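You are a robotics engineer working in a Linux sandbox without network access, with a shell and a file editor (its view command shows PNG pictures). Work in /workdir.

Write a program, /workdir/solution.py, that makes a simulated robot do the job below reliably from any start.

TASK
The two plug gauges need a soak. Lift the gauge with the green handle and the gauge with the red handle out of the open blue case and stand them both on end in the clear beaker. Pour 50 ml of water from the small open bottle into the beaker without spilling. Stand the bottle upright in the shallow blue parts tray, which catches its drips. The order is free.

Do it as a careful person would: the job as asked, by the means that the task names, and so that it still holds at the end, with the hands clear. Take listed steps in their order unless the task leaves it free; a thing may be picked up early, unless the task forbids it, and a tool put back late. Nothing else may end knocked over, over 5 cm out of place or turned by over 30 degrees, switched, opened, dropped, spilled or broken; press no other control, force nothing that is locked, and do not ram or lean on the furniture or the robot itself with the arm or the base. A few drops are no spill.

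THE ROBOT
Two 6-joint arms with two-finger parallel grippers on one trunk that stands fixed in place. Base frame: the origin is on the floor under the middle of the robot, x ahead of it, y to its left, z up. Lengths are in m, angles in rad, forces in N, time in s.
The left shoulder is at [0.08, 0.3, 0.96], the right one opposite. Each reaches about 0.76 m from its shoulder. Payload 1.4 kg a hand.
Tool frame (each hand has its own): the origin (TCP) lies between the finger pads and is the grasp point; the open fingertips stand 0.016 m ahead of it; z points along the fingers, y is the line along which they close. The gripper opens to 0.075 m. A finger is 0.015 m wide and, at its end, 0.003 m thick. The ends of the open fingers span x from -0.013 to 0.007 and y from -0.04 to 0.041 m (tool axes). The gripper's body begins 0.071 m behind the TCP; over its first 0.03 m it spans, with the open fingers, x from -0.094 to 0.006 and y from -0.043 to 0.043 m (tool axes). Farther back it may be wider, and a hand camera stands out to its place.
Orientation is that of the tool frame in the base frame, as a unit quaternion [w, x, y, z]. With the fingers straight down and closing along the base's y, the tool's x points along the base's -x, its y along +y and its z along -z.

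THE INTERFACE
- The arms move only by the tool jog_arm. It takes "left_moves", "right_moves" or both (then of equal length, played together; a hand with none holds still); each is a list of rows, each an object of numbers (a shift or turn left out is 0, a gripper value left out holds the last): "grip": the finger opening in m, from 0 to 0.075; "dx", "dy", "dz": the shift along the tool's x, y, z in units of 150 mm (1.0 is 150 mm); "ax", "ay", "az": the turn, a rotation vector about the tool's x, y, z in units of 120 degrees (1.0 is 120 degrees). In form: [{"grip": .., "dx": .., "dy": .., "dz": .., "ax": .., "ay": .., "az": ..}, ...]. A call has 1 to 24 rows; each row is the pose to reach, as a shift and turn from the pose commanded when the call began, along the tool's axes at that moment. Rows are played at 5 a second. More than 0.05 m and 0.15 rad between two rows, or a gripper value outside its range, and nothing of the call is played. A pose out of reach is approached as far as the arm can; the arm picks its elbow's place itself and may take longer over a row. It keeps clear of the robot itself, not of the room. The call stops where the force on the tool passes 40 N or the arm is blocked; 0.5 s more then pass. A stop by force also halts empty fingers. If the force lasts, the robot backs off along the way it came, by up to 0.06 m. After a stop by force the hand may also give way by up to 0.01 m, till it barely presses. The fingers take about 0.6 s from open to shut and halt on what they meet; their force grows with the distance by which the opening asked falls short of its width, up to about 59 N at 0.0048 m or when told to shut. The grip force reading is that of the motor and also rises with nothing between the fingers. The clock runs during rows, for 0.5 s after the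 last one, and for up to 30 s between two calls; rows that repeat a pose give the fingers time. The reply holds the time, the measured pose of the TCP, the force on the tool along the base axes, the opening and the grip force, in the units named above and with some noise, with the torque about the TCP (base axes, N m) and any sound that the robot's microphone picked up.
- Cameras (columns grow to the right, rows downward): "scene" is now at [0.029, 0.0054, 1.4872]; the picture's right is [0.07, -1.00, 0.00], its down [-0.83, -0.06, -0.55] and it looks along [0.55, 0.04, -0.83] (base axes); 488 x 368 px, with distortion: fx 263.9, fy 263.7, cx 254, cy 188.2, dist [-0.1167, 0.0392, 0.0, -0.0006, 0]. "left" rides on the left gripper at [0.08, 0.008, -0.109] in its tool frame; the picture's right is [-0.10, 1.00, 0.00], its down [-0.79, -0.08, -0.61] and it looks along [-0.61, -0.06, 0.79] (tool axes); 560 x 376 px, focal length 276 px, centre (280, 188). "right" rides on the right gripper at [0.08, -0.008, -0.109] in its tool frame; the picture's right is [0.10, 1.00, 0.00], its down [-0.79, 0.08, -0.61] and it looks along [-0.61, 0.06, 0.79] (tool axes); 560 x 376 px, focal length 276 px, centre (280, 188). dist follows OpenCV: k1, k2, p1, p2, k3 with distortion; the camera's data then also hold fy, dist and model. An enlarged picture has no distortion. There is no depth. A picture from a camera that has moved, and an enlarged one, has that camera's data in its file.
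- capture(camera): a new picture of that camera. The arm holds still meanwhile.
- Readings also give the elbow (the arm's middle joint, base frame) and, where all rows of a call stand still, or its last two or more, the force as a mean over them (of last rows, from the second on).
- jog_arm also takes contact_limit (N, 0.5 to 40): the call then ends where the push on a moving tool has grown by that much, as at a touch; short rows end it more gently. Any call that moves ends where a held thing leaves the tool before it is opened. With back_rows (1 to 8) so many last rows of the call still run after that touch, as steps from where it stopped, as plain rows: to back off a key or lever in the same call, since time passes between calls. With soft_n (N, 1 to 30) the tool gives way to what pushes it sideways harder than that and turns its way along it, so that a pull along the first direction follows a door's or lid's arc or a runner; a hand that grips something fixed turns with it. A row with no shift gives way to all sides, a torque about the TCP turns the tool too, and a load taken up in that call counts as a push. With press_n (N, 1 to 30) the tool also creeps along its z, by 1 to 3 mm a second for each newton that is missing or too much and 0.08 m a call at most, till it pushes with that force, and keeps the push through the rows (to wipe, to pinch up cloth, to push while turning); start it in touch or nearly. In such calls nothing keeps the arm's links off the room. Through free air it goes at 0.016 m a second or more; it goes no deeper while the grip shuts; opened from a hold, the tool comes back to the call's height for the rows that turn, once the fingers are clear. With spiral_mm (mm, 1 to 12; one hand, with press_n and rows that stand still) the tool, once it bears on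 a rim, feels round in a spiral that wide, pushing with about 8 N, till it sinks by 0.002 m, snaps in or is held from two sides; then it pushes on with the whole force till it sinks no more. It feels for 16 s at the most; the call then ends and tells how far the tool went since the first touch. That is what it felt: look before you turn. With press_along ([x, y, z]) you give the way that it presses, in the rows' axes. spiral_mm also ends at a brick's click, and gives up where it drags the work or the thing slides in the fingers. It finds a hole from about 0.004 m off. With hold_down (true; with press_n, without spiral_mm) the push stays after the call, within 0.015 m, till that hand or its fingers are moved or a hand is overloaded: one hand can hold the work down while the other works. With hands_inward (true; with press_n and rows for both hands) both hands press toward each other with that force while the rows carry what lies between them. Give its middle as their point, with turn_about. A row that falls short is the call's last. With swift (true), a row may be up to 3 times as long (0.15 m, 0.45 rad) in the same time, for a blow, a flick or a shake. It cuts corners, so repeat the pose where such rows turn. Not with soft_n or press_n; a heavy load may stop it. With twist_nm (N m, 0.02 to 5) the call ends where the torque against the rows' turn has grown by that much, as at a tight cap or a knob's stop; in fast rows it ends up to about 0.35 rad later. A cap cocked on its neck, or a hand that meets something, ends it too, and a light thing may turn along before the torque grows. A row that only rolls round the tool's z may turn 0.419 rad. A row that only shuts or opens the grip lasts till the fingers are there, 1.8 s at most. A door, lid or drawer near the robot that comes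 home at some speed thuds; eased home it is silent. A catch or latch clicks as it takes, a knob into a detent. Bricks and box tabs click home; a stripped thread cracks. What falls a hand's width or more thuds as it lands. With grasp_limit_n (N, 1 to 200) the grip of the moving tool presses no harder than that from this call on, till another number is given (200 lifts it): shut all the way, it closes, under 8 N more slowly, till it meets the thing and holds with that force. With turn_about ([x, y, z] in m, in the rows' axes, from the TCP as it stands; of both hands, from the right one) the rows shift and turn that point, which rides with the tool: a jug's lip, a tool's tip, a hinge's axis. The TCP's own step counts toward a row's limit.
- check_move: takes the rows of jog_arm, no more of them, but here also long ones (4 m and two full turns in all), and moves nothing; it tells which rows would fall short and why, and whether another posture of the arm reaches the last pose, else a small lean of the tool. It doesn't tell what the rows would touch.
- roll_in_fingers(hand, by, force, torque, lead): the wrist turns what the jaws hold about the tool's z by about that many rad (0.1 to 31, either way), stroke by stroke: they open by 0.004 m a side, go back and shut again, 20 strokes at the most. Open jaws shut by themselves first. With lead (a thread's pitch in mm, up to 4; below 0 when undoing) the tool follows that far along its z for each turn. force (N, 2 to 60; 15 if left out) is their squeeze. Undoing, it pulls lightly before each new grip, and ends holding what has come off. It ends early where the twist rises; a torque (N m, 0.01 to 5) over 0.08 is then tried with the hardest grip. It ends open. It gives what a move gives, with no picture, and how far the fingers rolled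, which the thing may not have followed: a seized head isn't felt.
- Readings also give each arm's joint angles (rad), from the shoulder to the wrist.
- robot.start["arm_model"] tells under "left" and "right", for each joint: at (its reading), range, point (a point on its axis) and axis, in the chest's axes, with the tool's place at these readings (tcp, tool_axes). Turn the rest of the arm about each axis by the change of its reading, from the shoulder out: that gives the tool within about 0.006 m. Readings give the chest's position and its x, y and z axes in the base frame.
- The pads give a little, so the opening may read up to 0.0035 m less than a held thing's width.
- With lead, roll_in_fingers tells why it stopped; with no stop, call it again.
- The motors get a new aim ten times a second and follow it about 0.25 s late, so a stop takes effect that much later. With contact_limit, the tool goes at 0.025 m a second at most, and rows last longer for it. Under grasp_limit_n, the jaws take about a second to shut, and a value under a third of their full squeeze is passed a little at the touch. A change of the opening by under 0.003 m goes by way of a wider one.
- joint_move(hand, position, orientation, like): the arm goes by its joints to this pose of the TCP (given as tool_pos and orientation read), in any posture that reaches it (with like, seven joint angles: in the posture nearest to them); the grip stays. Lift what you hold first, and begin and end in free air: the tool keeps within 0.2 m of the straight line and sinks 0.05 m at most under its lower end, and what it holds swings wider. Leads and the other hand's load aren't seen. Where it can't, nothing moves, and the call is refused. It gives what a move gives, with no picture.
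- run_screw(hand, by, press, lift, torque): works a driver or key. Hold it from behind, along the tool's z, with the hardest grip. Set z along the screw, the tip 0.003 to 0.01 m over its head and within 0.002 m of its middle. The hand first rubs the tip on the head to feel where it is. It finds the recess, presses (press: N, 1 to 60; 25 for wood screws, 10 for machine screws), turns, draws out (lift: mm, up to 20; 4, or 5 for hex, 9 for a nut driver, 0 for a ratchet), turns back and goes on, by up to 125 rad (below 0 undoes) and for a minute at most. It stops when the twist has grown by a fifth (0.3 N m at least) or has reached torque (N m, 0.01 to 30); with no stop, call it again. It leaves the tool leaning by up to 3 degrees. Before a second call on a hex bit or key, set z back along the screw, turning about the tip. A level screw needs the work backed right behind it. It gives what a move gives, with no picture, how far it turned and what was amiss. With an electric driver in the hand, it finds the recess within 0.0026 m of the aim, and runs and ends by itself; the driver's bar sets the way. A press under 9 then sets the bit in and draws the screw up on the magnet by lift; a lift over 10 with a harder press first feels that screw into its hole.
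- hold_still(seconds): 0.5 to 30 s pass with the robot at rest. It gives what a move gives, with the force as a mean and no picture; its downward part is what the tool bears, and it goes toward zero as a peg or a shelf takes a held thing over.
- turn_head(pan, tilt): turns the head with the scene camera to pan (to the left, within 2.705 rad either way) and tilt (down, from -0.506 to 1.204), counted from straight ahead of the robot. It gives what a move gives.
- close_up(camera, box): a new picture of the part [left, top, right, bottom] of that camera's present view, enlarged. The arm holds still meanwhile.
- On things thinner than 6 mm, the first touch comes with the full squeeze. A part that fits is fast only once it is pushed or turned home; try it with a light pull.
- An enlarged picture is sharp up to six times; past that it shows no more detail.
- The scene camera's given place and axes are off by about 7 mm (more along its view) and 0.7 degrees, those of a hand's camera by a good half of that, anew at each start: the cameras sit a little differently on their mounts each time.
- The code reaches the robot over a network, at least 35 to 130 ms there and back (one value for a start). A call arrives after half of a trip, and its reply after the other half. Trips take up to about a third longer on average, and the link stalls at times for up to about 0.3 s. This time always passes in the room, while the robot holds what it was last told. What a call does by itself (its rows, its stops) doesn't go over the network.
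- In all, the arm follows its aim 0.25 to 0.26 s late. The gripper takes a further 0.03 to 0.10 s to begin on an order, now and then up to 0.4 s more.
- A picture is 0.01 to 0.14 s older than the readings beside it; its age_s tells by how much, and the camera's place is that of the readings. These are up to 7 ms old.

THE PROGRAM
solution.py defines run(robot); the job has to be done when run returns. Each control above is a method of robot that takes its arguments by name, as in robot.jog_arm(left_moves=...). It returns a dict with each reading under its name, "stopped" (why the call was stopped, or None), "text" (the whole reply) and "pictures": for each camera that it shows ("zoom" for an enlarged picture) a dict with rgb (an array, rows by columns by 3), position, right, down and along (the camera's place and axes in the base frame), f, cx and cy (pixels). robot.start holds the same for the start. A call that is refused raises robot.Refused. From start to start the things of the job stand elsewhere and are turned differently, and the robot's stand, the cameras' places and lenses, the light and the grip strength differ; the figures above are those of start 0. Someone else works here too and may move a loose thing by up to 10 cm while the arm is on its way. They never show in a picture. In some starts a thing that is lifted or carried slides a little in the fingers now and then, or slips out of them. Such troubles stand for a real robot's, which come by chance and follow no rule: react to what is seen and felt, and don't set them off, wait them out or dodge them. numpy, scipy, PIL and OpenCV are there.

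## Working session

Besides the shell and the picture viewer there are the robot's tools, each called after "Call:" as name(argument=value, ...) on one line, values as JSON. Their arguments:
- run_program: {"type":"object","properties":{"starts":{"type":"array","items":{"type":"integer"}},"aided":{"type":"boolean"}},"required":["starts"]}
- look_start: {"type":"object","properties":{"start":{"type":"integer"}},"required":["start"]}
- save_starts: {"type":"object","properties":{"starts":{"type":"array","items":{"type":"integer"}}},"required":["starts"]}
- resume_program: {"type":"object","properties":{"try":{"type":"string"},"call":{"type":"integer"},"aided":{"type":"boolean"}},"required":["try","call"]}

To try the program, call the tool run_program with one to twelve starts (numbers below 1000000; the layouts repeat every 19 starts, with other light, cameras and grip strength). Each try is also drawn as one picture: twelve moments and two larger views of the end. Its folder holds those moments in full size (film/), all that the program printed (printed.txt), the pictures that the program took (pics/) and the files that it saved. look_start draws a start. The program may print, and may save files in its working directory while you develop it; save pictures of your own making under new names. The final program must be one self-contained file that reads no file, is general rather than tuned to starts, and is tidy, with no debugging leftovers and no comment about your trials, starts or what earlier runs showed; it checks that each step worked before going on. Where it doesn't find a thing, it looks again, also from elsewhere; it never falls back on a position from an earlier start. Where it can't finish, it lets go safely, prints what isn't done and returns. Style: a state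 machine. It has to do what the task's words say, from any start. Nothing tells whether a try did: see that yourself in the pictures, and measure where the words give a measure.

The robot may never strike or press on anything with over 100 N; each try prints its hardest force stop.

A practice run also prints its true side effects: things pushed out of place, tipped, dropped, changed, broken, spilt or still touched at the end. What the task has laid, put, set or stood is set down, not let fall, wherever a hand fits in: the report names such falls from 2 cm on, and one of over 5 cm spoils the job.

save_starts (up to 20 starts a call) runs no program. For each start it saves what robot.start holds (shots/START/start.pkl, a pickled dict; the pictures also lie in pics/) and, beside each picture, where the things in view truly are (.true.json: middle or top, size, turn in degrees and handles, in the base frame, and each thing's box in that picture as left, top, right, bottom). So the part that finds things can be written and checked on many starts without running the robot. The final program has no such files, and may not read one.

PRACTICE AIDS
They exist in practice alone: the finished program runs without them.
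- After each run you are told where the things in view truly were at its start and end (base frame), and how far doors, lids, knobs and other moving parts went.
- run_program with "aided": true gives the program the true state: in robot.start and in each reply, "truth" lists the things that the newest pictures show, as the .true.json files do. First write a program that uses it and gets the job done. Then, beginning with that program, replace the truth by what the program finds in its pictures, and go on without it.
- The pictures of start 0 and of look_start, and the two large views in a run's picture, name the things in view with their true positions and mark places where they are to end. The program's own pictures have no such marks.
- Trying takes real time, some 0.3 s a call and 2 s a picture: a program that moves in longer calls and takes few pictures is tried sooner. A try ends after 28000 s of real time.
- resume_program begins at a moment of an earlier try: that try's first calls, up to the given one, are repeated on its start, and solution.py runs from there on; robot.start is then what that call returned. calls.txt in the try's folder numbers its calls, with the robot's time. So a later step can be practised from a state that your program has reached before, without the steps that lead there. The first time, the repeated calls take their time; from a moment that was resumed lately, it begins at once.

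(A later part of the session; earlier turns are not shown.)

```bash
cd /workdir && cat src/p5_job.py
```

```text
# ----------------------------------------------------------------------------------------------------------- the job

WANTED_ML, ML_TOLERANCE, ML_PER_DEGREE = 50, 4, 7
AIM_ML = WANTED_ML - 1  # a little water runs after the last reading
GAUGE_COLOURS = ("red", "green")
HEAD_POSES = [(0.15, 0.9), (-0.2, 0.8), (0.45, 1.0)]
BEAKER_HULL = np.r_[circle(0.05, -0.015), circle(0.05, 0.11)]
BOTTLE_HULL = corners((0.11, 0.11, 0.14)) + 0.07 * UP
OVER_BEAKER = np.r_[circle(0.04, 0.07), circle(0.04, 0.19)]
ROUND_MOUTH = np.r_[circle(0.06, 0.05), circle(0.06, 0.14)]
GAUGE_HULL = corners((0.16, 0.12, 0.02))
BENCH_PARTS = [corners((0.36, 0.4, 0.1), standing((0.5, y))) for y in (0.3, 0.0, -0.28)]
MOST_SETBACKS = 12

# A first look at the beaker in one place, against which later water levels are read.
Reference = namedtuple("Reference", "rim ring ml")


class Job:
    """The state machine. Each state is a method that returns the next state; a Setback leads to `recover`."""

    def __init__(self, robot):
        self.link = Link(robot)
        self.left, self.right = Arm(self.link, "left"), Arm(self.link, "right")
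        self.head, self.head_pose = Camera(self.link, "scene"), None
        self.layout, self.bare_view, self.alarms = Layout(), None, {}
        self.task, self.setbacks = "look round", Counter()
        self.ml, self.reference, self.dry_tilt, self.path = 0.0, None, 73, None
        self.held_bottle = self.bottle_home = None
        self.held_gauge = self.colour = self.gauge = self.neighbour = self.slant = None
        self.missed_poses, self.missed_styles = [], []
        self.standing, self.feet, self.bare_close_ups = {}, {}, []
        self.error_at_beaker, self.stand, self.way_out, self.watch_places = NO_ERROR, None, [], []

    @property
    def eye(self):
        return self.head.wide.pose.p

    def run(self):
        state = self.get_ready
        while state is not None:
            try:
                state = state()
            except Setback as setback:
                print(f"Setback in '{self.task}': {setback}")
                self.setbacks[self.task] += 1
                state = self.recover if self.setbacks["look round"] < MOST_SETBACKS else self.finish

    # States that look round and choose.

    def get_ready(self):
        """Lift the hands, and learn from the fingertips how each hand's camera sits."""
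        for arm, y in ((self.left, 0.3), (self.right, -0.3)):
            way = [Pose(np.array([x, y, z]), pointing(0, 75)) for x, z in ((0.27, 1.0), (0.33, 1.06))]
            arm.move(*way[int(arm.pose.p[2] > 1):], grip=0.06)
            for _ in range(2):
                gaps, views = [], []
                for gap in (0.06, 0.02):
                    arm.set_gap(gap)
                    gaps.append(arm.gap)
                    views.append(arm.camera.look())
                seen = fit_fingertips(views, gaps, arm.pose)
                if seen is not None and np.linalg.norm(seen.p - arm.pose.p) < 0.015:
                    arm.camera.misfit -= relative(seen.p, arm.pose)
                    break
                arm.move(shifted(arm.goal, [0.04, -0.2 * y, 0.01]))
        return self.survey

    def survey(self):
        """With the hands out of the way, find the things and look into the beaker."""
        self.task, found = "look round", Layout()
        self.park(self.left, self.right)
        for camera, view in self.views():
            lacking = self.find_things(camera, view, found)
            if not lacking:
                break
        if lacking:
            raise Setback("not found: " + ", ".join(lacking))
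        self.layout = found
        self.park(self.left, self.right)
        self.inspect_beaker()
        self.setbacks["look round"] = 0
        return self.choose

    def choose(self):
        """Take up the first part of the job that is still to do."""
        todo = [task for task in self.unfinished() if self.setbacks[task] < MOST_SETBACKS]
        if not todo:
            return self.finish
        self.task = todo[0]
        if "gauge" not in self.task:
            if self.held_bottle is None:
                return self.grip_bottle
            return self.tip_bottle if self.task == "pour" else self.stand_bottle
        if self.held_bottle is not None:
            return self.put_bottle_back
        if self.held_gauge is not None:
            by_end = abs(placed([-HANDLE_LENGTH / 2, 0, 0], self.held_gauge)[0]) < 0.014
            return self.post_watch if by_end and self.colour in self.task else self.lay_gauge
        self.colour = next(colour for colour in GAUGE_COLOURS if colour in self.task)
        return self.seek_gauge

    def recover(self):
        """After a setback, stop any pouring, see what the hands still hold and look round afresh."""
        self.task = "look round"
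        if self.path is not None:
            self.right_bottle()
        self.leave_beaker()
        self.link.wait(0.5)
        if self.left.gap < LEAST_GAP:
            self.held_bottle = None
        if self.right.gap < LEAST_GAP:
            self.held_gauge = None
        if self.held_bottle is not None and self.left.gap < LEAST_BOTTLE_GAP:
            return self.put_bottle_back
        return self.survey

    def finish(self):
        """Set down what is still held, clear the hands and tell how things stand."""
        self.task = "let go"
        steps = [(self.held_bottle is not None, self.put_bottle_back), (self.held_gauge is not None, self.lay_gauge),
                 (True, lambda: self.let_go(self.left)), (True, lambda: self.let_go(self.right))]
        for needed, step in steps:
            try:
                if needed:
                    step()
            except Setback as setback:
                print(f"Setback in '{self.task}': {setback}")
        undone = self.unfinished()
        print(f"{self.ml:.0f} ml are in the beaker.", f"Not done: {', '.join(undone)}." if undone else "The job is done.")

    # States of the bottle.

    def grip_bottle(self):
        arm = self.left
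        arm.error = NO_ERROR
        plan = plan_bottle_grip(arm, self.layout)
        if plan is None:
            raise Setback("no way to the bottle is clear")
        high, near, grip = plan
        arm.travel(high, self.layout.obstacles(), grip=WIDE_OPEN)
        self.glance()
        if fit_near_bottle(arm.camera.look(), self.layout.bottle, 0.05) is None:
            raise Setback("the bottle is not where it was")
        bottle, way = self.layout.bottle, np.zeros(3)
        for _ in range(3):
            arm.move(shifted(near, way))
            arm.settle()
            bottle = fit_near_bottle(arm.camera.look(), bottle, 0.04)
            if bottle is None:
                raise Setback("the bottle is not where it was")
            last, way = way, placed(GRIP_HEIGHT * UP, bottle) - placed(GRIP_HEIGHT * UP, self.layout.bottle)
            if np.linalg.norm(way - last) < 0.008:
                break
        arm.move(shifted(grip, way), step=0.012)
        arm.squeeze(35)
        if not LEAST_BOTTLE_GAP < arm.gap < 0.052:
            arm.set_gap(WIDE_OPEN)
            raise Setback("the fingers missed the bottle")
        self.held_bottle, self.bottle_home = seen_from(grip, self.layout.bottle), standing(self.layout.bottle.p + way).p
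        self.layout.bottle = None
        arm.move(shifted(arm.goal, 0.04 * UP), step=0.012)
        self.check_bottle()
        self.lift_bottle()
        return self.choose

    def tip_bottle(self):
        """Bring the bottle's lip over the beaker, tipped nearly as far as where water comes."""
        arm = self.left
        path = plan_pour(arm, self.layout, self.held_bottle, self.eye)
        if path is None:
            raise Setback("no way to pour is clear")
        arm.move(path.at(0))
        self.glance()
        self.check_bottle()
        self.path = path.holding(self.held_bottle)
        arm.move(*self.path.between(0, 55), swing=0.07)
        arm.settle()
        if self.ml < 5:
            guess = spot_near_beaker(arm.camera.look(), self.layout.beaker, FOOT_RING, 0.008, 11)
            fit = fit_near_foot(arm.camera.close_up(placed(circle(0.045), guess)), guess)
            self.correct_left(fit)
        self.check_bottle()
        self.path = path.holding(self.held_bottle)
        arm.move(*self.path.between(55, self.dry_tilt), swing=0.04)
        arm.settle()
        self.glance()
        return self.pour

    def pour(self):
        """Tip the bottle farther little by little, and read the level each time the water has come to rest."""
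        hull, tilt = placed(BEAKER_HULL, self.layout.beaker), self.dry_tilt
        start_ml, start_ring = self.ml, self.ring_place(self.head.close_up(hull))
        while self.ml < AIM_ML - 1.5:
            if tilt > 103:
                raise Setback("no more water comes")
            if self.check_bottle():
                self.path = self.path.holding(self.held_bottle)
            tilt += float(np.clip(0.65 * (AIM_ML - self.ml) / ML_PER_DEGREE, 0.3, 2))
            self.dry_tilt = max(tilt - 6, self.dry_tilt)
            self.left.move(self.path.at(tilt))
            readings = []
            for pause in (2.5, 1.5, 0.5, 0.5, 0.5, 0.5):
                self.link.wait(pause)
                view = self.head.close_up(hull)
                readings.append(start_ml + self.ml_between(view, start_ring, self.ring_place(view)))
                self.ml = float(np.median(readings[-4:]))
                if self.ml < 2 or len(readings) > 2 and (max(readings) < 28 or min(readings) > WANTED_ML):
                    break
        return self.right_bottle

    def right_bottle(self):
        """Tip the bottle back the way it came."""
        path, self.path = self.path, None
        tilt = angle_between(self.left.goal.R @ path.held.R[:, 2], UP)
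        self.left.move(*path.between(tilt, 0), swing=0.07)
        return self.survey

    def stand_bottle(self):
        self.carry_bottle(self.layout.tray.p + TRAY_FLOOR * UP)
        self.release_bottle(0.05)
        return self.survey

    def put_bottle_back(self):
        """Set the bottle down where it was taken from, for instance because it has slid to its neck."""
        arm = self.left
        self.sight_bottle(np.arange(0, 0.061, 0.012))
        if flat_distance(composed(arm.pose, self.held_bottle).p, self.bottle_home) > 0.02:
            self.carry_bottle(self.bottle_home)
        self.release_bottle(CARRY_Z - BENCH_Z + 0.04)
        return self.survey

    # States of the gauges.

    def seek_gauge(self):
        for camera, view in self.views(placed(corners(CASE_SIZE, CASE_BOX), self.layout.case)):
            self.gauge = self.find_lying_gauge(camera, view, self.colour)
            if self.gauge is not None:
                others = [colour for colour in GAUGE_COLOURS if colour != self.colour and colour not in self.standing]
                self.neighbour = self.find_lying_gauge(camera, view, others[0]) if others else None
                self.slant = plan_slant(self.right, self.layout, self.standing.values(), self.eye)
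                return self.grip_gauge
        raise Setback(f"the {self.colour} gauge is not to be seen")

    def grip_gauge(self):
        """Grip the lying gauge by the end of its handle, or else by its middle to lay it down where that can be done."""
        arm, layout = self.right, self.layout
        arm.error = NO_ERROR
        lies_flat = abs(pitch_of(self.gauge)) < 5
        at_end = lies_flat and plan_pick(arm, layout, self.gauge, end_styles(self.slant), self.neighbour)
        pick = at_end or plan_pick(arm, layout, self.gauge, MIDDLE_STYLES, self.neighbour, -0.005, self.missed_styles)
        self.missed_poses.append(self.gauge)  # it counts as missed till it is in the fingers
        if pick is None:
            raise Setback("no way to the gauge is clear")
        self.missed_styles.append(pick.style)
        gauge = self.hover_over_gauge(pick)
        grip, hover = gauge_grip(gauge, pick.style), arm.goal
        arm.set_gap(pick.gap)
        arm.move(shifted(grip, 0.012 * UP), step=0.012)
        if not arm.lower_till_touch(0.045):
            raise Setback("the fingertips met nothing")
        arm.squeeze(45)
        if not 0.0105 < arm.gap < 0.0165:
            if arm.gap > 0.002:
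                arm.set_gap(pick.gap)
            raise Setback("the fingers missed the gauge's handle")
        if not lies_flat:
            grip = shifted(grip, min(arm.pose.p[2] + TIP_ROUNDING - grip.p[2], 0) * UP)
        self.held_gauge = seen_from(grip, Pose(gauge.p, gauge.R @ turn_about([1, 0, 0], 90 + pick.style.lean)))
        self.held_gauge.p[1] = 0
        self.feet[self.colour], self.missed_poses, self.missed_styles = np.zeros(3), [], []
        arm.move(hover, step=0.012)
        self.check_gauge()
        return self.post_watch if at_end else self.lay_gauge

    def lay_gauge(self):
        """Lay the held gauge on free bench, turned so that the end of its handle can be gripped."""
        arm = self.right
        arm.error = NO_ERROR
        down = plan_gauge_lay(arm, self.layout, self.bare_view, self.held_gauge, self.slant)
        if down is None:
            raise Setback("no free place to lay the gauge down")
        self.take_gauge_to(Pose(standing(down.p, z=GAUGE_CARRY_Z).p, down.R))
        self.check_gauge()
        self.glance()
        arm.move(shifted(down, 0.015 * UP))
        if not arm.lower_till_touch(0.04):
            raise Setback("the gauge met nothing")
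        arm.move(shifted(arm.goal, 0.003 * UP))
        lying = composed(arm.pose, self.held_gauge)
        arm.set_gap(PICK_GAP)
        self.held_gauge, self.gauge = None, standing(lying.p, heading_of(lying.R[:, 0]), LYING_Z)
        arm.move(shifted(down, HOVER * UP), step=0.012)
        return self.grip_gauge if self.colour in self.task and not self.setbacks[self.task] else self.survey

    def post_watch(self):
        """Set the left hand's camera to watch the beaker's mouth: with the head, it will see the gauge in depth."""
        arm, beaker = self.left, self.layout.beaker
        arm.error = NO_ERROR
        pose = plan_watch(arm, self.layout, self.eye, self.watch_places)
        if pose is None:
            raise Setback("no place to watch the beaker from")
        self.watch_places.append(pose.p)
        arm.travel(pose, self.layout.obstacles(), grip=WIDE_OPEN)
        arm.settle(0.005)
        self.glance()
        arm.camera.look()
        guess = spot_near_beaker(arm.camera.close_up(placed(ROUND_MOUTH, beaker)), beaker, RIM, 0.001, 8)
        self.correct_left(fit_near_rim(arm.camera.close_up(placed(circle(0.05, RIM[2]), guess)), guess))
        arm.camera.look()
        self.bare_close_ups = self.views_over_beaker()
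        return self.carry_gauge

    def carry_gauge(self):
        arm = self.right
        arm.error = self.error_at_beaker
        plan = self.plan_stand(0.004)
        if plan is None:
            return self.grip_anew
        self.take_gauge_to(plan.high, turn_first=True)
< truncated lines 323-331 >
...)
            if self.stand is None:
                return self.grip_anew
            high, pose = self.stand.high, arm.pose
            if flat_distance(high.p, pose.p) < 0.005 and angle_between(high.R[:, 2], pose.R[:, 2]) < 4:
                self.error_at_beaker = arm.error
                return self.stand_gauge
            arm.creep(shifted(high, 0.005 * UP), high)
        raise Setback("the gauge does not come to rest over its spot")

    def stand_gauge(self):
        """Lower the gauge to the beaker's floor, with another look on the way, and let it go."""
        arm, (_, high, middle, (*above, down)) = self.right, self.stand
        self.way_out = [above[0], middle, high]
        arm.creep(Pose((high.p + middle.p) / 2, middle.R), middle)
        if self.sight_gauge(0.012) > 0.007:
            raise Setback("the gauge is not where it should be")
        arm.creep(*above, down)
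        self.feel_gauge()
        if arm.pose.p[2] - down.p[2] > 0.007:
            raise Setback("the gauge did not go down into the beaker")
        self.feet[self.colour] = placed(GAUGE_FOOT, composed(arm.pose, self.held_gauge)) - self.layout.beaker.p
        arm.set_gap(RELEASE_GAP)
        self.held_gauge, self.watch_places = None, []
        self.link.wait(0.5)
        self.leave_beaker()
        return self.survey

    def grip_anew(self):
        print("The gauge sits badly in the fingers; it is laid down to be gripped anew.")
        self.setbacks[self.task] += 1
        return self.lay_gauge if self.setbacks[self.task] < MOST_SETBACKS else self.survey

    def plan_stand(self, reserve):
        return plan_gauge_stand(self.right, self.layout, self.held_gauge, self.standing.values(), self.eye, reserve)

    # Looking.

    def unfinished(self):
        tasks = ["pour"] if self.ml < WANTED_ML - ML_TOLERANCE else []
        if not self.layout.bottle_in_tray():
            tasks.append("stand the bottle")
        return tasks + [f"stand the {colour} gauge" for colour in GAUGE_COLOURS if colour not in self.standing]

    def views(self, *parts):
        """Ever more pictures of the bench: from the head, its parts enlarged, with the head turned, from free hands."""
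        for pan, tilt in HEAD_POSES:
            if self.head_pose != (pan, tilt):
                self.link.call("turn_head", pan=pan, tilt=tilt)
                self.head_pose, self.reference = (pan, tilt), None
            self.bare_view = self.head.look()
            yield self.head, self.head.wide
            for points in (*parts, *BENCH_PARTS) if (pan, tilt) == HEAD_POSES[0] else ():
                yield self.head, self.head.close_up(points)
        for arm, held, y in ((self.left, self.held_bottle, 0.2), (self.right, self.held_gauge, -0.2)):
            if held is None:
                place = np.array([0.28, y, 1.03])
                arm.travel(Pose(place, pointing(arm.bearing(place), 85)), self.layout.obstacles())
                yield arm.camera, arm.camera.look()
                self.park(arm)

    def find_things(self, camera, view, found):
        """Add what a view shows to a layout. Returns the names of the things that it still lacks."""
        def closer(guesses, hull, fit, least):
            fits = []
            for guess in guesses[:4]:
                fits.append(fit(camera.close_up(placed(hull, guess)), guess))
                if fits[-1].share > least + 0.2:
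                    break
            return best_of(fits, least)

        found.case = found.case or find_case(view)
        found.tray = found.tray or found.case and find_tray(view, found.case)
        found.beaker = found.beaker or closer(spot_beakers(view), BEAKER_HULL, fit_rim, 0.48)
        if self.held_bottle is None:
            found.bottle = found.bottle or closer(spot_bottles(view), BOTTLE_HULL, fit_standing_bottle, 0.33)
        return [name for name, pose in vars(found).items() if pose is None and not (name == "bottle" and self.held_bottle)]

    def find_lying_gauge(self, camera, view, colour):
        guesses = [guess for guess in spot_gauges(view, colour) if flat_distance(guess.p, self.layout.beaker.p) > BEAKER_RADIUS]
        finds = (find_resting_gauge(camera.close_up(placed(GAUGE_HULL, guess)), colour, self.layout, self.missed_poses)
                 for guess in guesses)
        return next((gauge for gauge in finds if gauge is not None), None)

    def glance(self):
        """Make sure that none of the things in sight has been moved. An alarm that proved false is not raised again."""
        view, bodies = self.head.look(), []
        for arm in (self.left, self.right):
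            bodies += [*arm.limbs(arm.q), placed(gripper_points(arm.gap), arm.pose)]
        if self.held_bottle is not None:
            bodies.append(placed(BOTTLE, composed(self.left.pose, self.held_bottle)))
        if self.held_gauge is not None:
            bodies.append(placed(GAUGE, composed(self.right.pose, self.held_gauge)))
        hidden = ndimage.binary_dilation(view.mask(*bodies), iterations=4)
        for name, (points, play) in self.layout.marks().items():
            place = points.mean(axis=0)
            false_before = flat_distance(self.alarms.get((self.task, name), UP), place) < 0.003
            if not false_before and likeness(self.bare_view, view, view.mask(points), hidden, play) < 0.55:
                self.alarms[self.task, name] = place
                raise Setback(f"the {name} has been moved")

    def inspect_beaker(self):
        """See which gauges stand in the beaker, and read the water level as long as the pouring is not over."""
        beaker = self.layout.beaker
        view = self.head.close_up(placed(BEAKER_HULL, beaker))
        # A gauge that already stood there may now be mostly hidden by the other.
        poses = {colour: find_standing_gauge(view, colour, beaker, foot, 0.1 if colour in self.standing else 0.45)
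                 for colour, foot in self.feet.items()}
        self.standing = {colour: pose for colour, pose in poses.items() if pose is not None}
        if self.standing or self.held_bottle is None and "pour" not in self.unfinished():
            return
        if self.reference is None or flat_distance(self.reference.rim.p, beaker.p) > 0.004:
            rim = refit_rim(view, beaker).pose
            self.reference = Reference(rim, self.ring_place(view) - rim.p, self.ml)
        else:
            ring = self.ring_place(view) - refit_rim(view, self.reference.rim).pose.p
            ml = self.reference.ml + self.ml_between(view, self.reference.ring, ring)
            ml = (ml + self.ml) / 2 if abs(ml - self.ml) < ML_TOLERANCE else ml
            self.ml = ml if ml > ML_TOLERANCE else 0.0

    def ring_place(self, view):
        """Where the beaker's foot ring seems to lie; water shifts it."""
        beaker = self.layout.beaker
        fit = fit_foot_ring(view, shifted(beaker, self.ml * refraction(view, beaker)))
        if fit.share < 0.2 or flat_distance(fit.pose.p, beaker.p) > 0.01:
            raise Setback("the beaker's foot does not show where it was")
        return fit.pose.p

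    def ml_between(self, view, ring_before, ring):
        step = refraction(view, self.layout.beaker)
        return float((ring - ring_before) @ step / (step @ step))

    def correct_left(self, fit):
        """Correct the left arm's readings by where its camera sees the beaker."""
        arm, before = self.left, self.left.error
        arm.learn_error(fit.pose.p, fit.pose.R[:, 2], self.layout.beaker.p, UP)
        if fit.share < 0.35 or np.linalg.norm(arm.error.p - before.p) > 0.045:
            arm.error = before
            raise Setback("the hand's camera does not see the beaker where it was")

    def views_over_beaker(self):
        return [camera.close_up(placed(OVER_BEAKER, self.layout.beaker)) for camera in (self.head, self.left.camera)]

    def sight_gauge(self, within):
        """Correct the right arm's readings by where the head and the left hand see its gauge. Returns by how far."""
        self.glance()
        views, gauge = self.views_over_beaker(), composed(self.right.pose, self.held_gauge)
        fits = [spot_held_gauge(bare, view, self.colour, gauge, within) for bare, view in zip(self.bare_close_ups, views)]
        joint, way, discord = cross_sights(views, [fit.pose for fit in fits])
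        if min(fit.share for fit in fits) < 0.3 or discord > 0.006 or angle_between(way, gauge.R[:, 0]) > 12:
            raise Setback("the cameras do not both see the gauge over the beaker")
        self.right.learn_error(placed(GAUGE_JOINT, gauge), gauge.R[:, 0], joint, way)
        return np.linalg.norm(joint - placed(GAUGE_JOINT, gauge))

    def sight_bottle(self, slides=(0, 0.012)):
        """See how the bottle sits in the fingers, given how far down it may have slid. Returns whether it has slid."""
        arm, before = self.left, self.held_bottle
        fit = fit_held_bottle(arm.camera.look(), composed(arm.pose, before), slides)
        seen = seen_from(arm.pose, fit.pose)
        if fit.share < 0.35 or np.linalg.norm(seen.p - before.p) < 0.0035:
            return False
        self.held_bottle = seen
        return True

    def check_bottle(self):
        """Make sure that the fingers still hold the bottle's body. Returns whether it has slid."""
        if self.left.gap < LEAST_BOTTLE_GAP:
            raise Setback("the bottle slipped in the fingers")
        return self.sight_bottle()

    def feel_gauge(self):
        if self.right.gap < LEAST_GAP:
            raise Setback("the gauge slipped out of the fingers")

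    def check_gauge(self):
        """Make sure that the gauge is still held, and see how it sits in the fingers."""
        arm = self.right
        self.feel_gauge()
        fit = fit_held_gauge(arm.camera.look(), self.colour, composed(arm.pose, self.held_gauge))
        if fit.share > 0.35:
            self.held_gauge = seen_from(arm.pose, fit.pose)

    # Moves that several states share.

    def park(self, *arms):
        """Take hands out of the head camera's way, with what they hold."""
        for arm in arms:
            side = 1 if arm is self.left else -1
            goal = Pose(np.array([0.2, 0.48 * side, 1.03]), pointing(52 * side, 65))
            if arm is self.left and self.held_bottle is not None:
                self.lift_bottle()
                arm.move(bottle_at(self.held_bottle, np.array([0.44, 0.36, CARRY_Z]), 0))
            elif arm is self.right and self.held_gauge is not None:
                if arm.goal.p[1] > -0.37:
                    arm.error = NO_ERROR
                    self.take_gauge_to(Pose(np.array([0.5, -0.4, 1.0]), pointing(-12, 50)))
            elif np.linalg.norm(arm.goal.p - goal.p) > 0.03:
                arm.rise(BENCH_Z + (0.18 if arm is self.left else 0.13))
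                arm.error = NO_ERROR
                arm.travel(goal, self.layout.obstacles())

    def hover_over_gauge(self, pick):
        """Bring the right hand over the lying gauge, guided by its own camera. Returns the gauge as that sees it."""
        arm, gauge = self.right, self.gauge
        hover = shifted(gauge_grip(gauge, pick.style), pick.first * UP)
        if flat_distance(arm.pose.p, hover.p) > 0.1:
            arm.travel(plan_above(arm, self.layout, hover), self.layout.obstacles(), grip=SEARCH_GAP)
            self.glance()
            arm.move(hover)
        else:
            arm.travel(hover, self.layout.obstacles(), grip=SEARCH_GAP)
        within = 0.065 if count_alike(gauge, self.missed_poses) > 1 else 0.04
        for _ in range(4):
            arm.settle()
            seen = fit_near_gauge(arm.camera.look(), self.colour, gauge, within)
            if seen is None or angle_between(seen.R[:, 0], self.gauge.R[:, 0]) > 25:
                raise Setback("the gauge is not where it was")
            gauge = Pose(np.r_[seen.p[:2], gauge.p[2]], pitched(heading_of(seen.R[:, 0]), pitch_of(gauge)))
            before, hover = hover, shifted(gauge_grip(gauge, pick.style), pick.last * UP)
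            arm.move(shifted(hover, (before.p[2] - hover.p[2]) * UP), hover)
            if np.linalg.norm(hover.p - before.p) < 0.007:
                break
        return gauge

    def take_gauge_to(self, pose, turn_first=False):
        """Carry the held gauge low over the middle of the bench, where it stays within reach if it slips."""
        self.right.rise(GAUGE_CARRY_Z)
        self.right.travel(pose, self.layout.obstacles(), placed(GAUGE, self.held_gauge), turn_first=turn_first)

    def leave_beaker(self):
        """Take the right hand up out of the beaker, if it is in there."""
        way, self.way_out = [pose for pose in self.way_out if pose.p[2] > self.right.goal.p[2] + 0.004], []
        self.right.move(*way, step=0.008)

    def lift_bottle(self):
        """Bring the held bottle upright and up to where it clears everything."""
        arm = self.left
        bottle = composed(arm.goal, self.held_bottle)
        if bottle.p[2] < CARRY_Z - 0.01 or angle_between(bottle.R[:, 2], UP) > 5:
            arm.move(bottle_at(self.held_bottle, standing(bottle.p, z=CARRY_Z).p, heading_of(arm.goal.R[:, 2])))
            arm.settle(0.005)

    def carry_bottle(self, place):
        """Bring the held bottle to just over a place."""
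        arm = self.left
        heading = plan_bottle_stand(arm, self.layout, self.held_bottle, place, self.eye)
        if heading is None:
            raise Setback("no way to set the bottle down is clear")
        self.lift_bottle()
        for height in (CARRY_Z - place[2], 0.035):
            arm.move(bottle_at(self.held_bottle, place + height * UP, heading), step=0.02)
            arm.settle(0.004)
            self.sight_bottle(np.arange(0, 0.061, 0.012))
            self.glance()
        arm.move(bottle_at(self.held_bottle, place + 0.012 * UP, heading), step=0.01)

    def release_bottle(self, depth):
        """Feel down till the bottle stands, let it go and draw the hand back."""
        arm = self.left
        if not arm.lower_till_touch(depth):
            raise Setback("the bottle met nothing")
        self.glance()
        arm.set_gap(WIDE_OPEN)
        self.held_bottle, self.layout.bottle = None, standing(composed(arm.pose, self.held_bottle).p)
        arm.move(shifted(arm.goal, 0.02 * UP - 0.055 * level(heading_of(arm.goal.R[:, 2]))), step=0.012)

    def let_go(self, arm):
        """Park a hand; a thing that it still holds is first lowered onto whatever is below."""
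        if arm is self.left and self.held_bottle is not None or arm is self.right and self.held_gauge is not None:
            self.park(arm)
            arm.lower_till_touch(0.25, step=0.005)
            arm.set_gap(WIDE_OPEN)
            if arm is self.left:
                self.held_bottle = None
            else:
                self.held_gauge = None
            arm.move(shifted(arm.goal, 0.03 * UP - 0.06 * arm.goal.R[:, 2]), step=0.012)
        self.park(arm)


def run(robot):
    Job(robot).run()
```

```bash
cd /workdir && cp -r src /tmp/src_032 && tools/build.sh dev src/x_side.py && cat src/dev.py src/x_side.py && cat tools/lg.sh
```

```text
2147 solution.py


# ---- development only
import pickle, time, traceback, functools
np.set_printoptions(precision=4,suppress=True,linewidth=200)
SHOTS=[]; TR={}; LOG=open('log.txt','w'); JOB=[None]
mm=lambda v:np.round(np.array(v,float)*1000,1)
def note(*a): print(f'[{len(SHOTS)} {JOB[0].link.readings["t"]:.0f}s]',*a,file=LOG,flush=True)
_call=Link.call
def call(self,name,**k):
    r=_call(self,name,**k)
    for t in r.get('truth',[]): TR[t['name']]=t
    if name in('capture','close_up'):
        pic=dict(list(r['pictures'].values())[0]); pic['rgb']=cv2.imencode('.png',pic['rgb'][...,::-1])[1].tobytes()
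        j=JOB[0]; arm={'left':j.left,'right':j.right}.get(k['camera'])
        SHOTS.append(dict(tag=STATE[0],cam=k['camera'],zoom=name=='close_up',pic=pic,truth={t['name']:t for t in r.get('truth',[])},read={a:b for a,b in self.readings.items() if a not in('pictures','truth','text','arm_model')},
            rerr=tuple(j.right.error),misfit=arm and arm.camera.misfit.copy(),error=arm and tuple(arm.error),hb=j.held_bottle and tuple(j.held_bottle),hg=j.held_gauge and tuple(j.held_gauge),ml=j.ml,colour=j.colour,lay={a:b and tuple(b) for a,b in vars(j.layout).items()}))
    elif 'sound' in r['text'].lower() and name!='x':
        note('SOUND',[l for l in r['text'].split('\n') if 'sound' in l.lower()])
    return r
Link.call=call
STATE=['']
def wrap(owner,name,after):
    f=getattr(owner,name) if owner else globals()[name]
    @functools.wraps(f)
    def g(*a,**k):
        r=f(*a,**k)
        try:
            t=after(r,*a,**k)
            if t is not None: note(name,t)
        except Exception as e: note(name,'note failed',repr(e))
        return r
    setattr(owner,name,g) if owner else globals().__setitem__(name,g)
def state(name):
    f=getattr(Job,name)
    def g(self):
        STATE[0]=name; note('==',name,self.task)
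        try: return f(self)
        except Setback as e: note('SETBACK',e); raise
    setattr(Job,name,g)
for n in 'get_ready survey recover finish grip_bottle tip_bottle pour right_bottle stand_bottle put_bottle_back post_watch carry_gauge aim_gauge grip_anew seek_gauge grip_gauge lay_gauge stand_gauge'.split(): state(n)
def hp(R): return f"{heading_of(R[:,2]):.0f}/{-math.degrees(math.asin(R[2,2])):.0f}"
def tc(n): return np.array(TR[n]['centre']) if n in TR else np.full(3,np.nan)
def scene_off(): return np.r_[(JOB[0].layout.beaker.p-axis())[:2],0]
def axis(): return tc('sample beaker')-0.002*level(TR['sample beaker']['yaw']+180) if 'sample beaker' in TR else np.full(3,np.nan)
def tr(n): t=TR.get(n); return t and f"true tilt {t['tilt']} z {t['foot_top_z']} at {mm(tc(n)-axis())[:2]}"
wrap(None,'fit_fingertips',lambda r,v,gap,tool:f'{r and mm(relative(r.p,tool))}')
wrap(None,'fit_rim',lambda r,*a:f'{r.pose.p[:2]} {r.share:.2f}' if r.share<0.6 else None)
wrap(None,'fit_standing_bottle',lambda r,*a:f'{r.pose.p[:2]} {r.share:.2f}' if r.share<0.55 else None)
wrap(None,'fit_near_bottle',lambda r,v,g,w:f'{r and mm(placed(.07*UP,r)-placed(.07*UP,g))} {r and r.R[:,2]}')
wrap(None,'fit_held_bottle',lambda r,v,g,sl:f'{mm((placed(.07*UP,r.pose)-placed(.07*UP,g))@JOB[0].left.pose.R)} {angle_between(r.pose.R[:,2],g.R[:,2]):.1f}deg {r.share:.2f} est-true {mm(placed(.07*UP,r.pose)-tc("small water bottle")-scene_off())} tilt {angle_between(r.pose.R[:,2],UP):.1f} {tr("small water bottle")}')
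wrap(None,'fit_near_foot',lambda r,v,g:f'{r.share:.2f} el {90-angle_between(v.pose.p-g.p,g.R[:,2]):.0f}')
wrap(None,'fit_near_rim',lambda r,v,g:f'{r.share:.2f} el {90-angle_between(v.pose.p-placed(RIM[2]*UP,r.pose),r.pose.R[:,2]):.0f} rim off {mm(placed(RIM[2]*UP,r.pose)-placed(RIM[2]*UP,g))}')
wrap(None,'plan_watch',lambda r,*a:r and hp(r.R))
SH=[]
wrap(None,'spot_held_gauge',lambda r,*a:SH.append(round(r.share,2)))
wrap(None,'cross_sights',lambda r,*a:f'shares {SH[-2:]} discord {mm(r[2])} lean {np.degrees(r[1][:2]).round(1)}')
wrap(Job,'sight_gauge',lambda r,j,w:f'{hp(j.right.pose.R)} by {mm(r)} error {mm(j.right.error.p)} {np.degrees(turn_vector(j.right.error.R)).round(1)} est-true {held_err(j.right)}')
wrap(Arm,'creep',lambda r,a,*p:f'off {mm(a.pose.p-p[-1].p)} lag {mm(a.pose.p-a.goal.p)} elbow {a.q[2]:.2f}')
def held_err(a):
    j=JOB[0]
    if a is j.right and j.held_gauge: return mm(placed([.013,0,0],composed(a.pose,j.held_gauge))-tc(j.colour+" plug gauge")-scene_off())
wrap(Arm,'learn_error',lambda r,a,*x:None if a.side=='right' else f'{mm(a.error.p)} {np.degrees(turn_vector(a.error.R)).round(1)} scene off {mm(scene_off())}')
wrap(None,'fit_foot_ring',lambda r,v,g:f'{mm(r.pose.p-JOB[0].layout.beaker.p)[:2]} {r.share:.2f} ml before {JOB[0].ml:.1f}'+(f' tilt {angle_between(composed(JOB[0].left.pose,JOB[0].held_bottle).R[:,2],UP):.1f}' if JOB[0].held_bottle else ''))
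wrap(None,'plan_pour',lambda r,*a:r and f'{r.toward} {r.skew} {mm(r.lifts)} stream {mm(r.stream_room())}')
wrap(None,'plan_bottle_grip',lambda r,*a:r and hp(r[2].R))
def stand_note(r,a,lay,h,st,*x):
    if STATE[0]=='seek_gauge': return
    if r is None: return 'None'
    d=r.way_down[-1]; P=placed(np.r_[gripper_points(.019)[gripper_points(.019)[:,2]>-.06],placed(GAUGE,h)],d)
    return f'{hp(d.R)} {hp(r.middle.R)[-3:]} {hp(r.high.R)[-3:]} score {mm(r.score)} room {mm(room_in_beaker(P-lay.beaker.p))} {[float(mm(room_from_gauge(o,P))) for o in st]} foot {mm((placed(GAUGE_FOOT,composed(d,h))-lay.beaker.p)@turn_about(UP,heading_of(d.R[:,2])))} lean {angle_between(d.R@h.R[:,0],-UP):.0f}'
wrap(None,'plan_gauge_stand',stand_note)
wrap(None,'plan_slant',lambda r,*a:r)
wrap(None,'plan_pick',lambda r,*a:r and STATE[0]=='grip_gauge' and f'{tuple(r.style)} {r[1:]}' or None)
wrap(None,'likeness',lambda r,*a:f'{r:.2f}' if r<0.75 else None)
wrap(None,'find_resting_gauge',lambda r,v,c,lay,m:r and f'{c} in case {mm(relative(r.p,lay.case))} {heading_of(r.R[:,0]):.0f} pitch {pitch_of(r):.0f} est-true {mm(placed([.013,0,0],r)-tc(c+" plug gauge")-scene_off())}' or 'None')
wrap(None,'fit_near_gauge',lambda r,v,c,g,w:f'{r and mm(r.p-g.p)} {r and round(heading_of(r.R[:,0]),1)}')
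wrap(None,'fit_held_gauge',lambda r,v,c,g:f'{mm((r.pose.p-g.p)@g.R)} {angle_between(r.pose.R[:,0],g.R[:,0]):.1f}deg {r.share:.2f} end {mm(relative(placed([-.027,0,0],r.pose),JOB[0].right.pose))} slant {math.degrees(math.asin(r.pose.R[:,0]@JOB[0].right.pose.R[:,2])):.0f} est-true {mm(placed([.013,0,0],r.pose)-tc(c+" plug gauge")-scene_off())} lean {angle_between(r.pose.R[:,0],-UP):.0f} {tr(c+" plug gauge")}')
wrap(None,'find_standing_gauge',lambda r,v,c,b,f,l:r and f'{c} foot {mm(placed(GAUGE_FOOT,r)-b.p)} top {mm(placed([-.027,0,0],r)-b.p)} lean {angle_between(r.R[:,0],-UP):.0f} est-true {mm(placed([.013,0,0],r)-tc(c+" plug gauge")-scene_off())} {tr(c+" plug gauge")}')
ZS=[]
_play=Arm.play
def play(self,*a,**k):
    _play(self,*a,**k); ZS.append(self.pose.p[2])
Arm.play=play
_ltt=Arm.lower_till_touch
def ltt(self,*a,**k):
    ZS[:]=[self.pose.p[2]]; lag=self.pose.p[2]-self.goal.p[2]; r=_ltt(self,*a,**k)
    note('lower_till_touch',f'{r} at {self.pose.p} lag {mm(lag)} pressing {mm(self.pose.p-self.goal.p)} steps {mm(-np.diff(ZS))}'); return r
Arm.lower_till_touch=ltt
wrap(Arm,'set_gap',lambda r,a,*x,**k:f'{a.side} {a.gap} short {mm(a.pose.p-a.goal.p)} beaker {axis()[:2]}')
wrap(Arm,'squeeze',lambda r,a,*x,**k:f'{a.side} {a.gap} short {mm(a.pose.p-a.goal.p)}')
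wrap(Job,'inspect_beaker',lambda r,j:f'ml {j.ml:.1f} '+' '.join(f'{n} {p and p.p[:2].round(3)}' for n,p in vars(j.layout).items()))
def run(robot):
    j=JOB[0]=Job(robot)
    for t in robot.start.get('truth',[]): TR[t['name']]=t
    try:
        DEV(j); j.run()
    except Exception: traceback.print_exc(file=LOG); print('CRASH'); 
    finally: pickle.dump(SHOTS,open('shots.pkl','wb')); LOG.flush()
def DEV(j): pass
_fin=Job.finish
def finish(self):
    r=_fin(self)
    b=self.layout.beaker; want=heading_of(b.R[:,0])-90; opts=[]
    for arm in (self.left,self.right):
        for h in range(-90,91,10):
            R=pointing(h,38); pose=Pose(b.p+0.045*UP-0.215*level(h)-R@HAND_CAMERA,R)
            if least_room(self.layout.obstacles(),gripper_points(.075),pose,shifted(pose,.05*UP))>0.012 and arm.ease(pose,shifted(pose,.12*UP))>0.1:
                opts.append((angle_between(level(h),level(want)),arm.side,arm,pose))
    if not opts: note('no side'); return r
    off,_,arm,pose=min(opts,key=lambda o:o[:2]); note('side',arm.side,off); STATE[0]='side'
    arm.error=NO_ERROR; arm.travel(shifted(pose,.12*UP),self.layout.obstacles(),grip=.075); arm.move(pose); arm.settle()
    arm.camera.look(); arm.camera.close_up(placed(np.r_[circle(.04,-.01),circle(.04,.08)],b)); arm.rise(1.08); self.park(arm)
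    return r
Job.finish=finish
#!/bin/bash
# short log of runs
for d in "$@"; do for r in /workdir/runs/$d; do echo "#### $r"; grep -v "fit_rim\|fit_foot_ring\|fit_standing_bottle\|fit_held_bottle\|== survey\|fit_fingertips\|== right_b\|== pour\|== tip_b" $r/log.txt | sed 's/ stand the//; s/ gauge$//; s/case \[.*//' | cut -c1-${W:-175}; done; done
```

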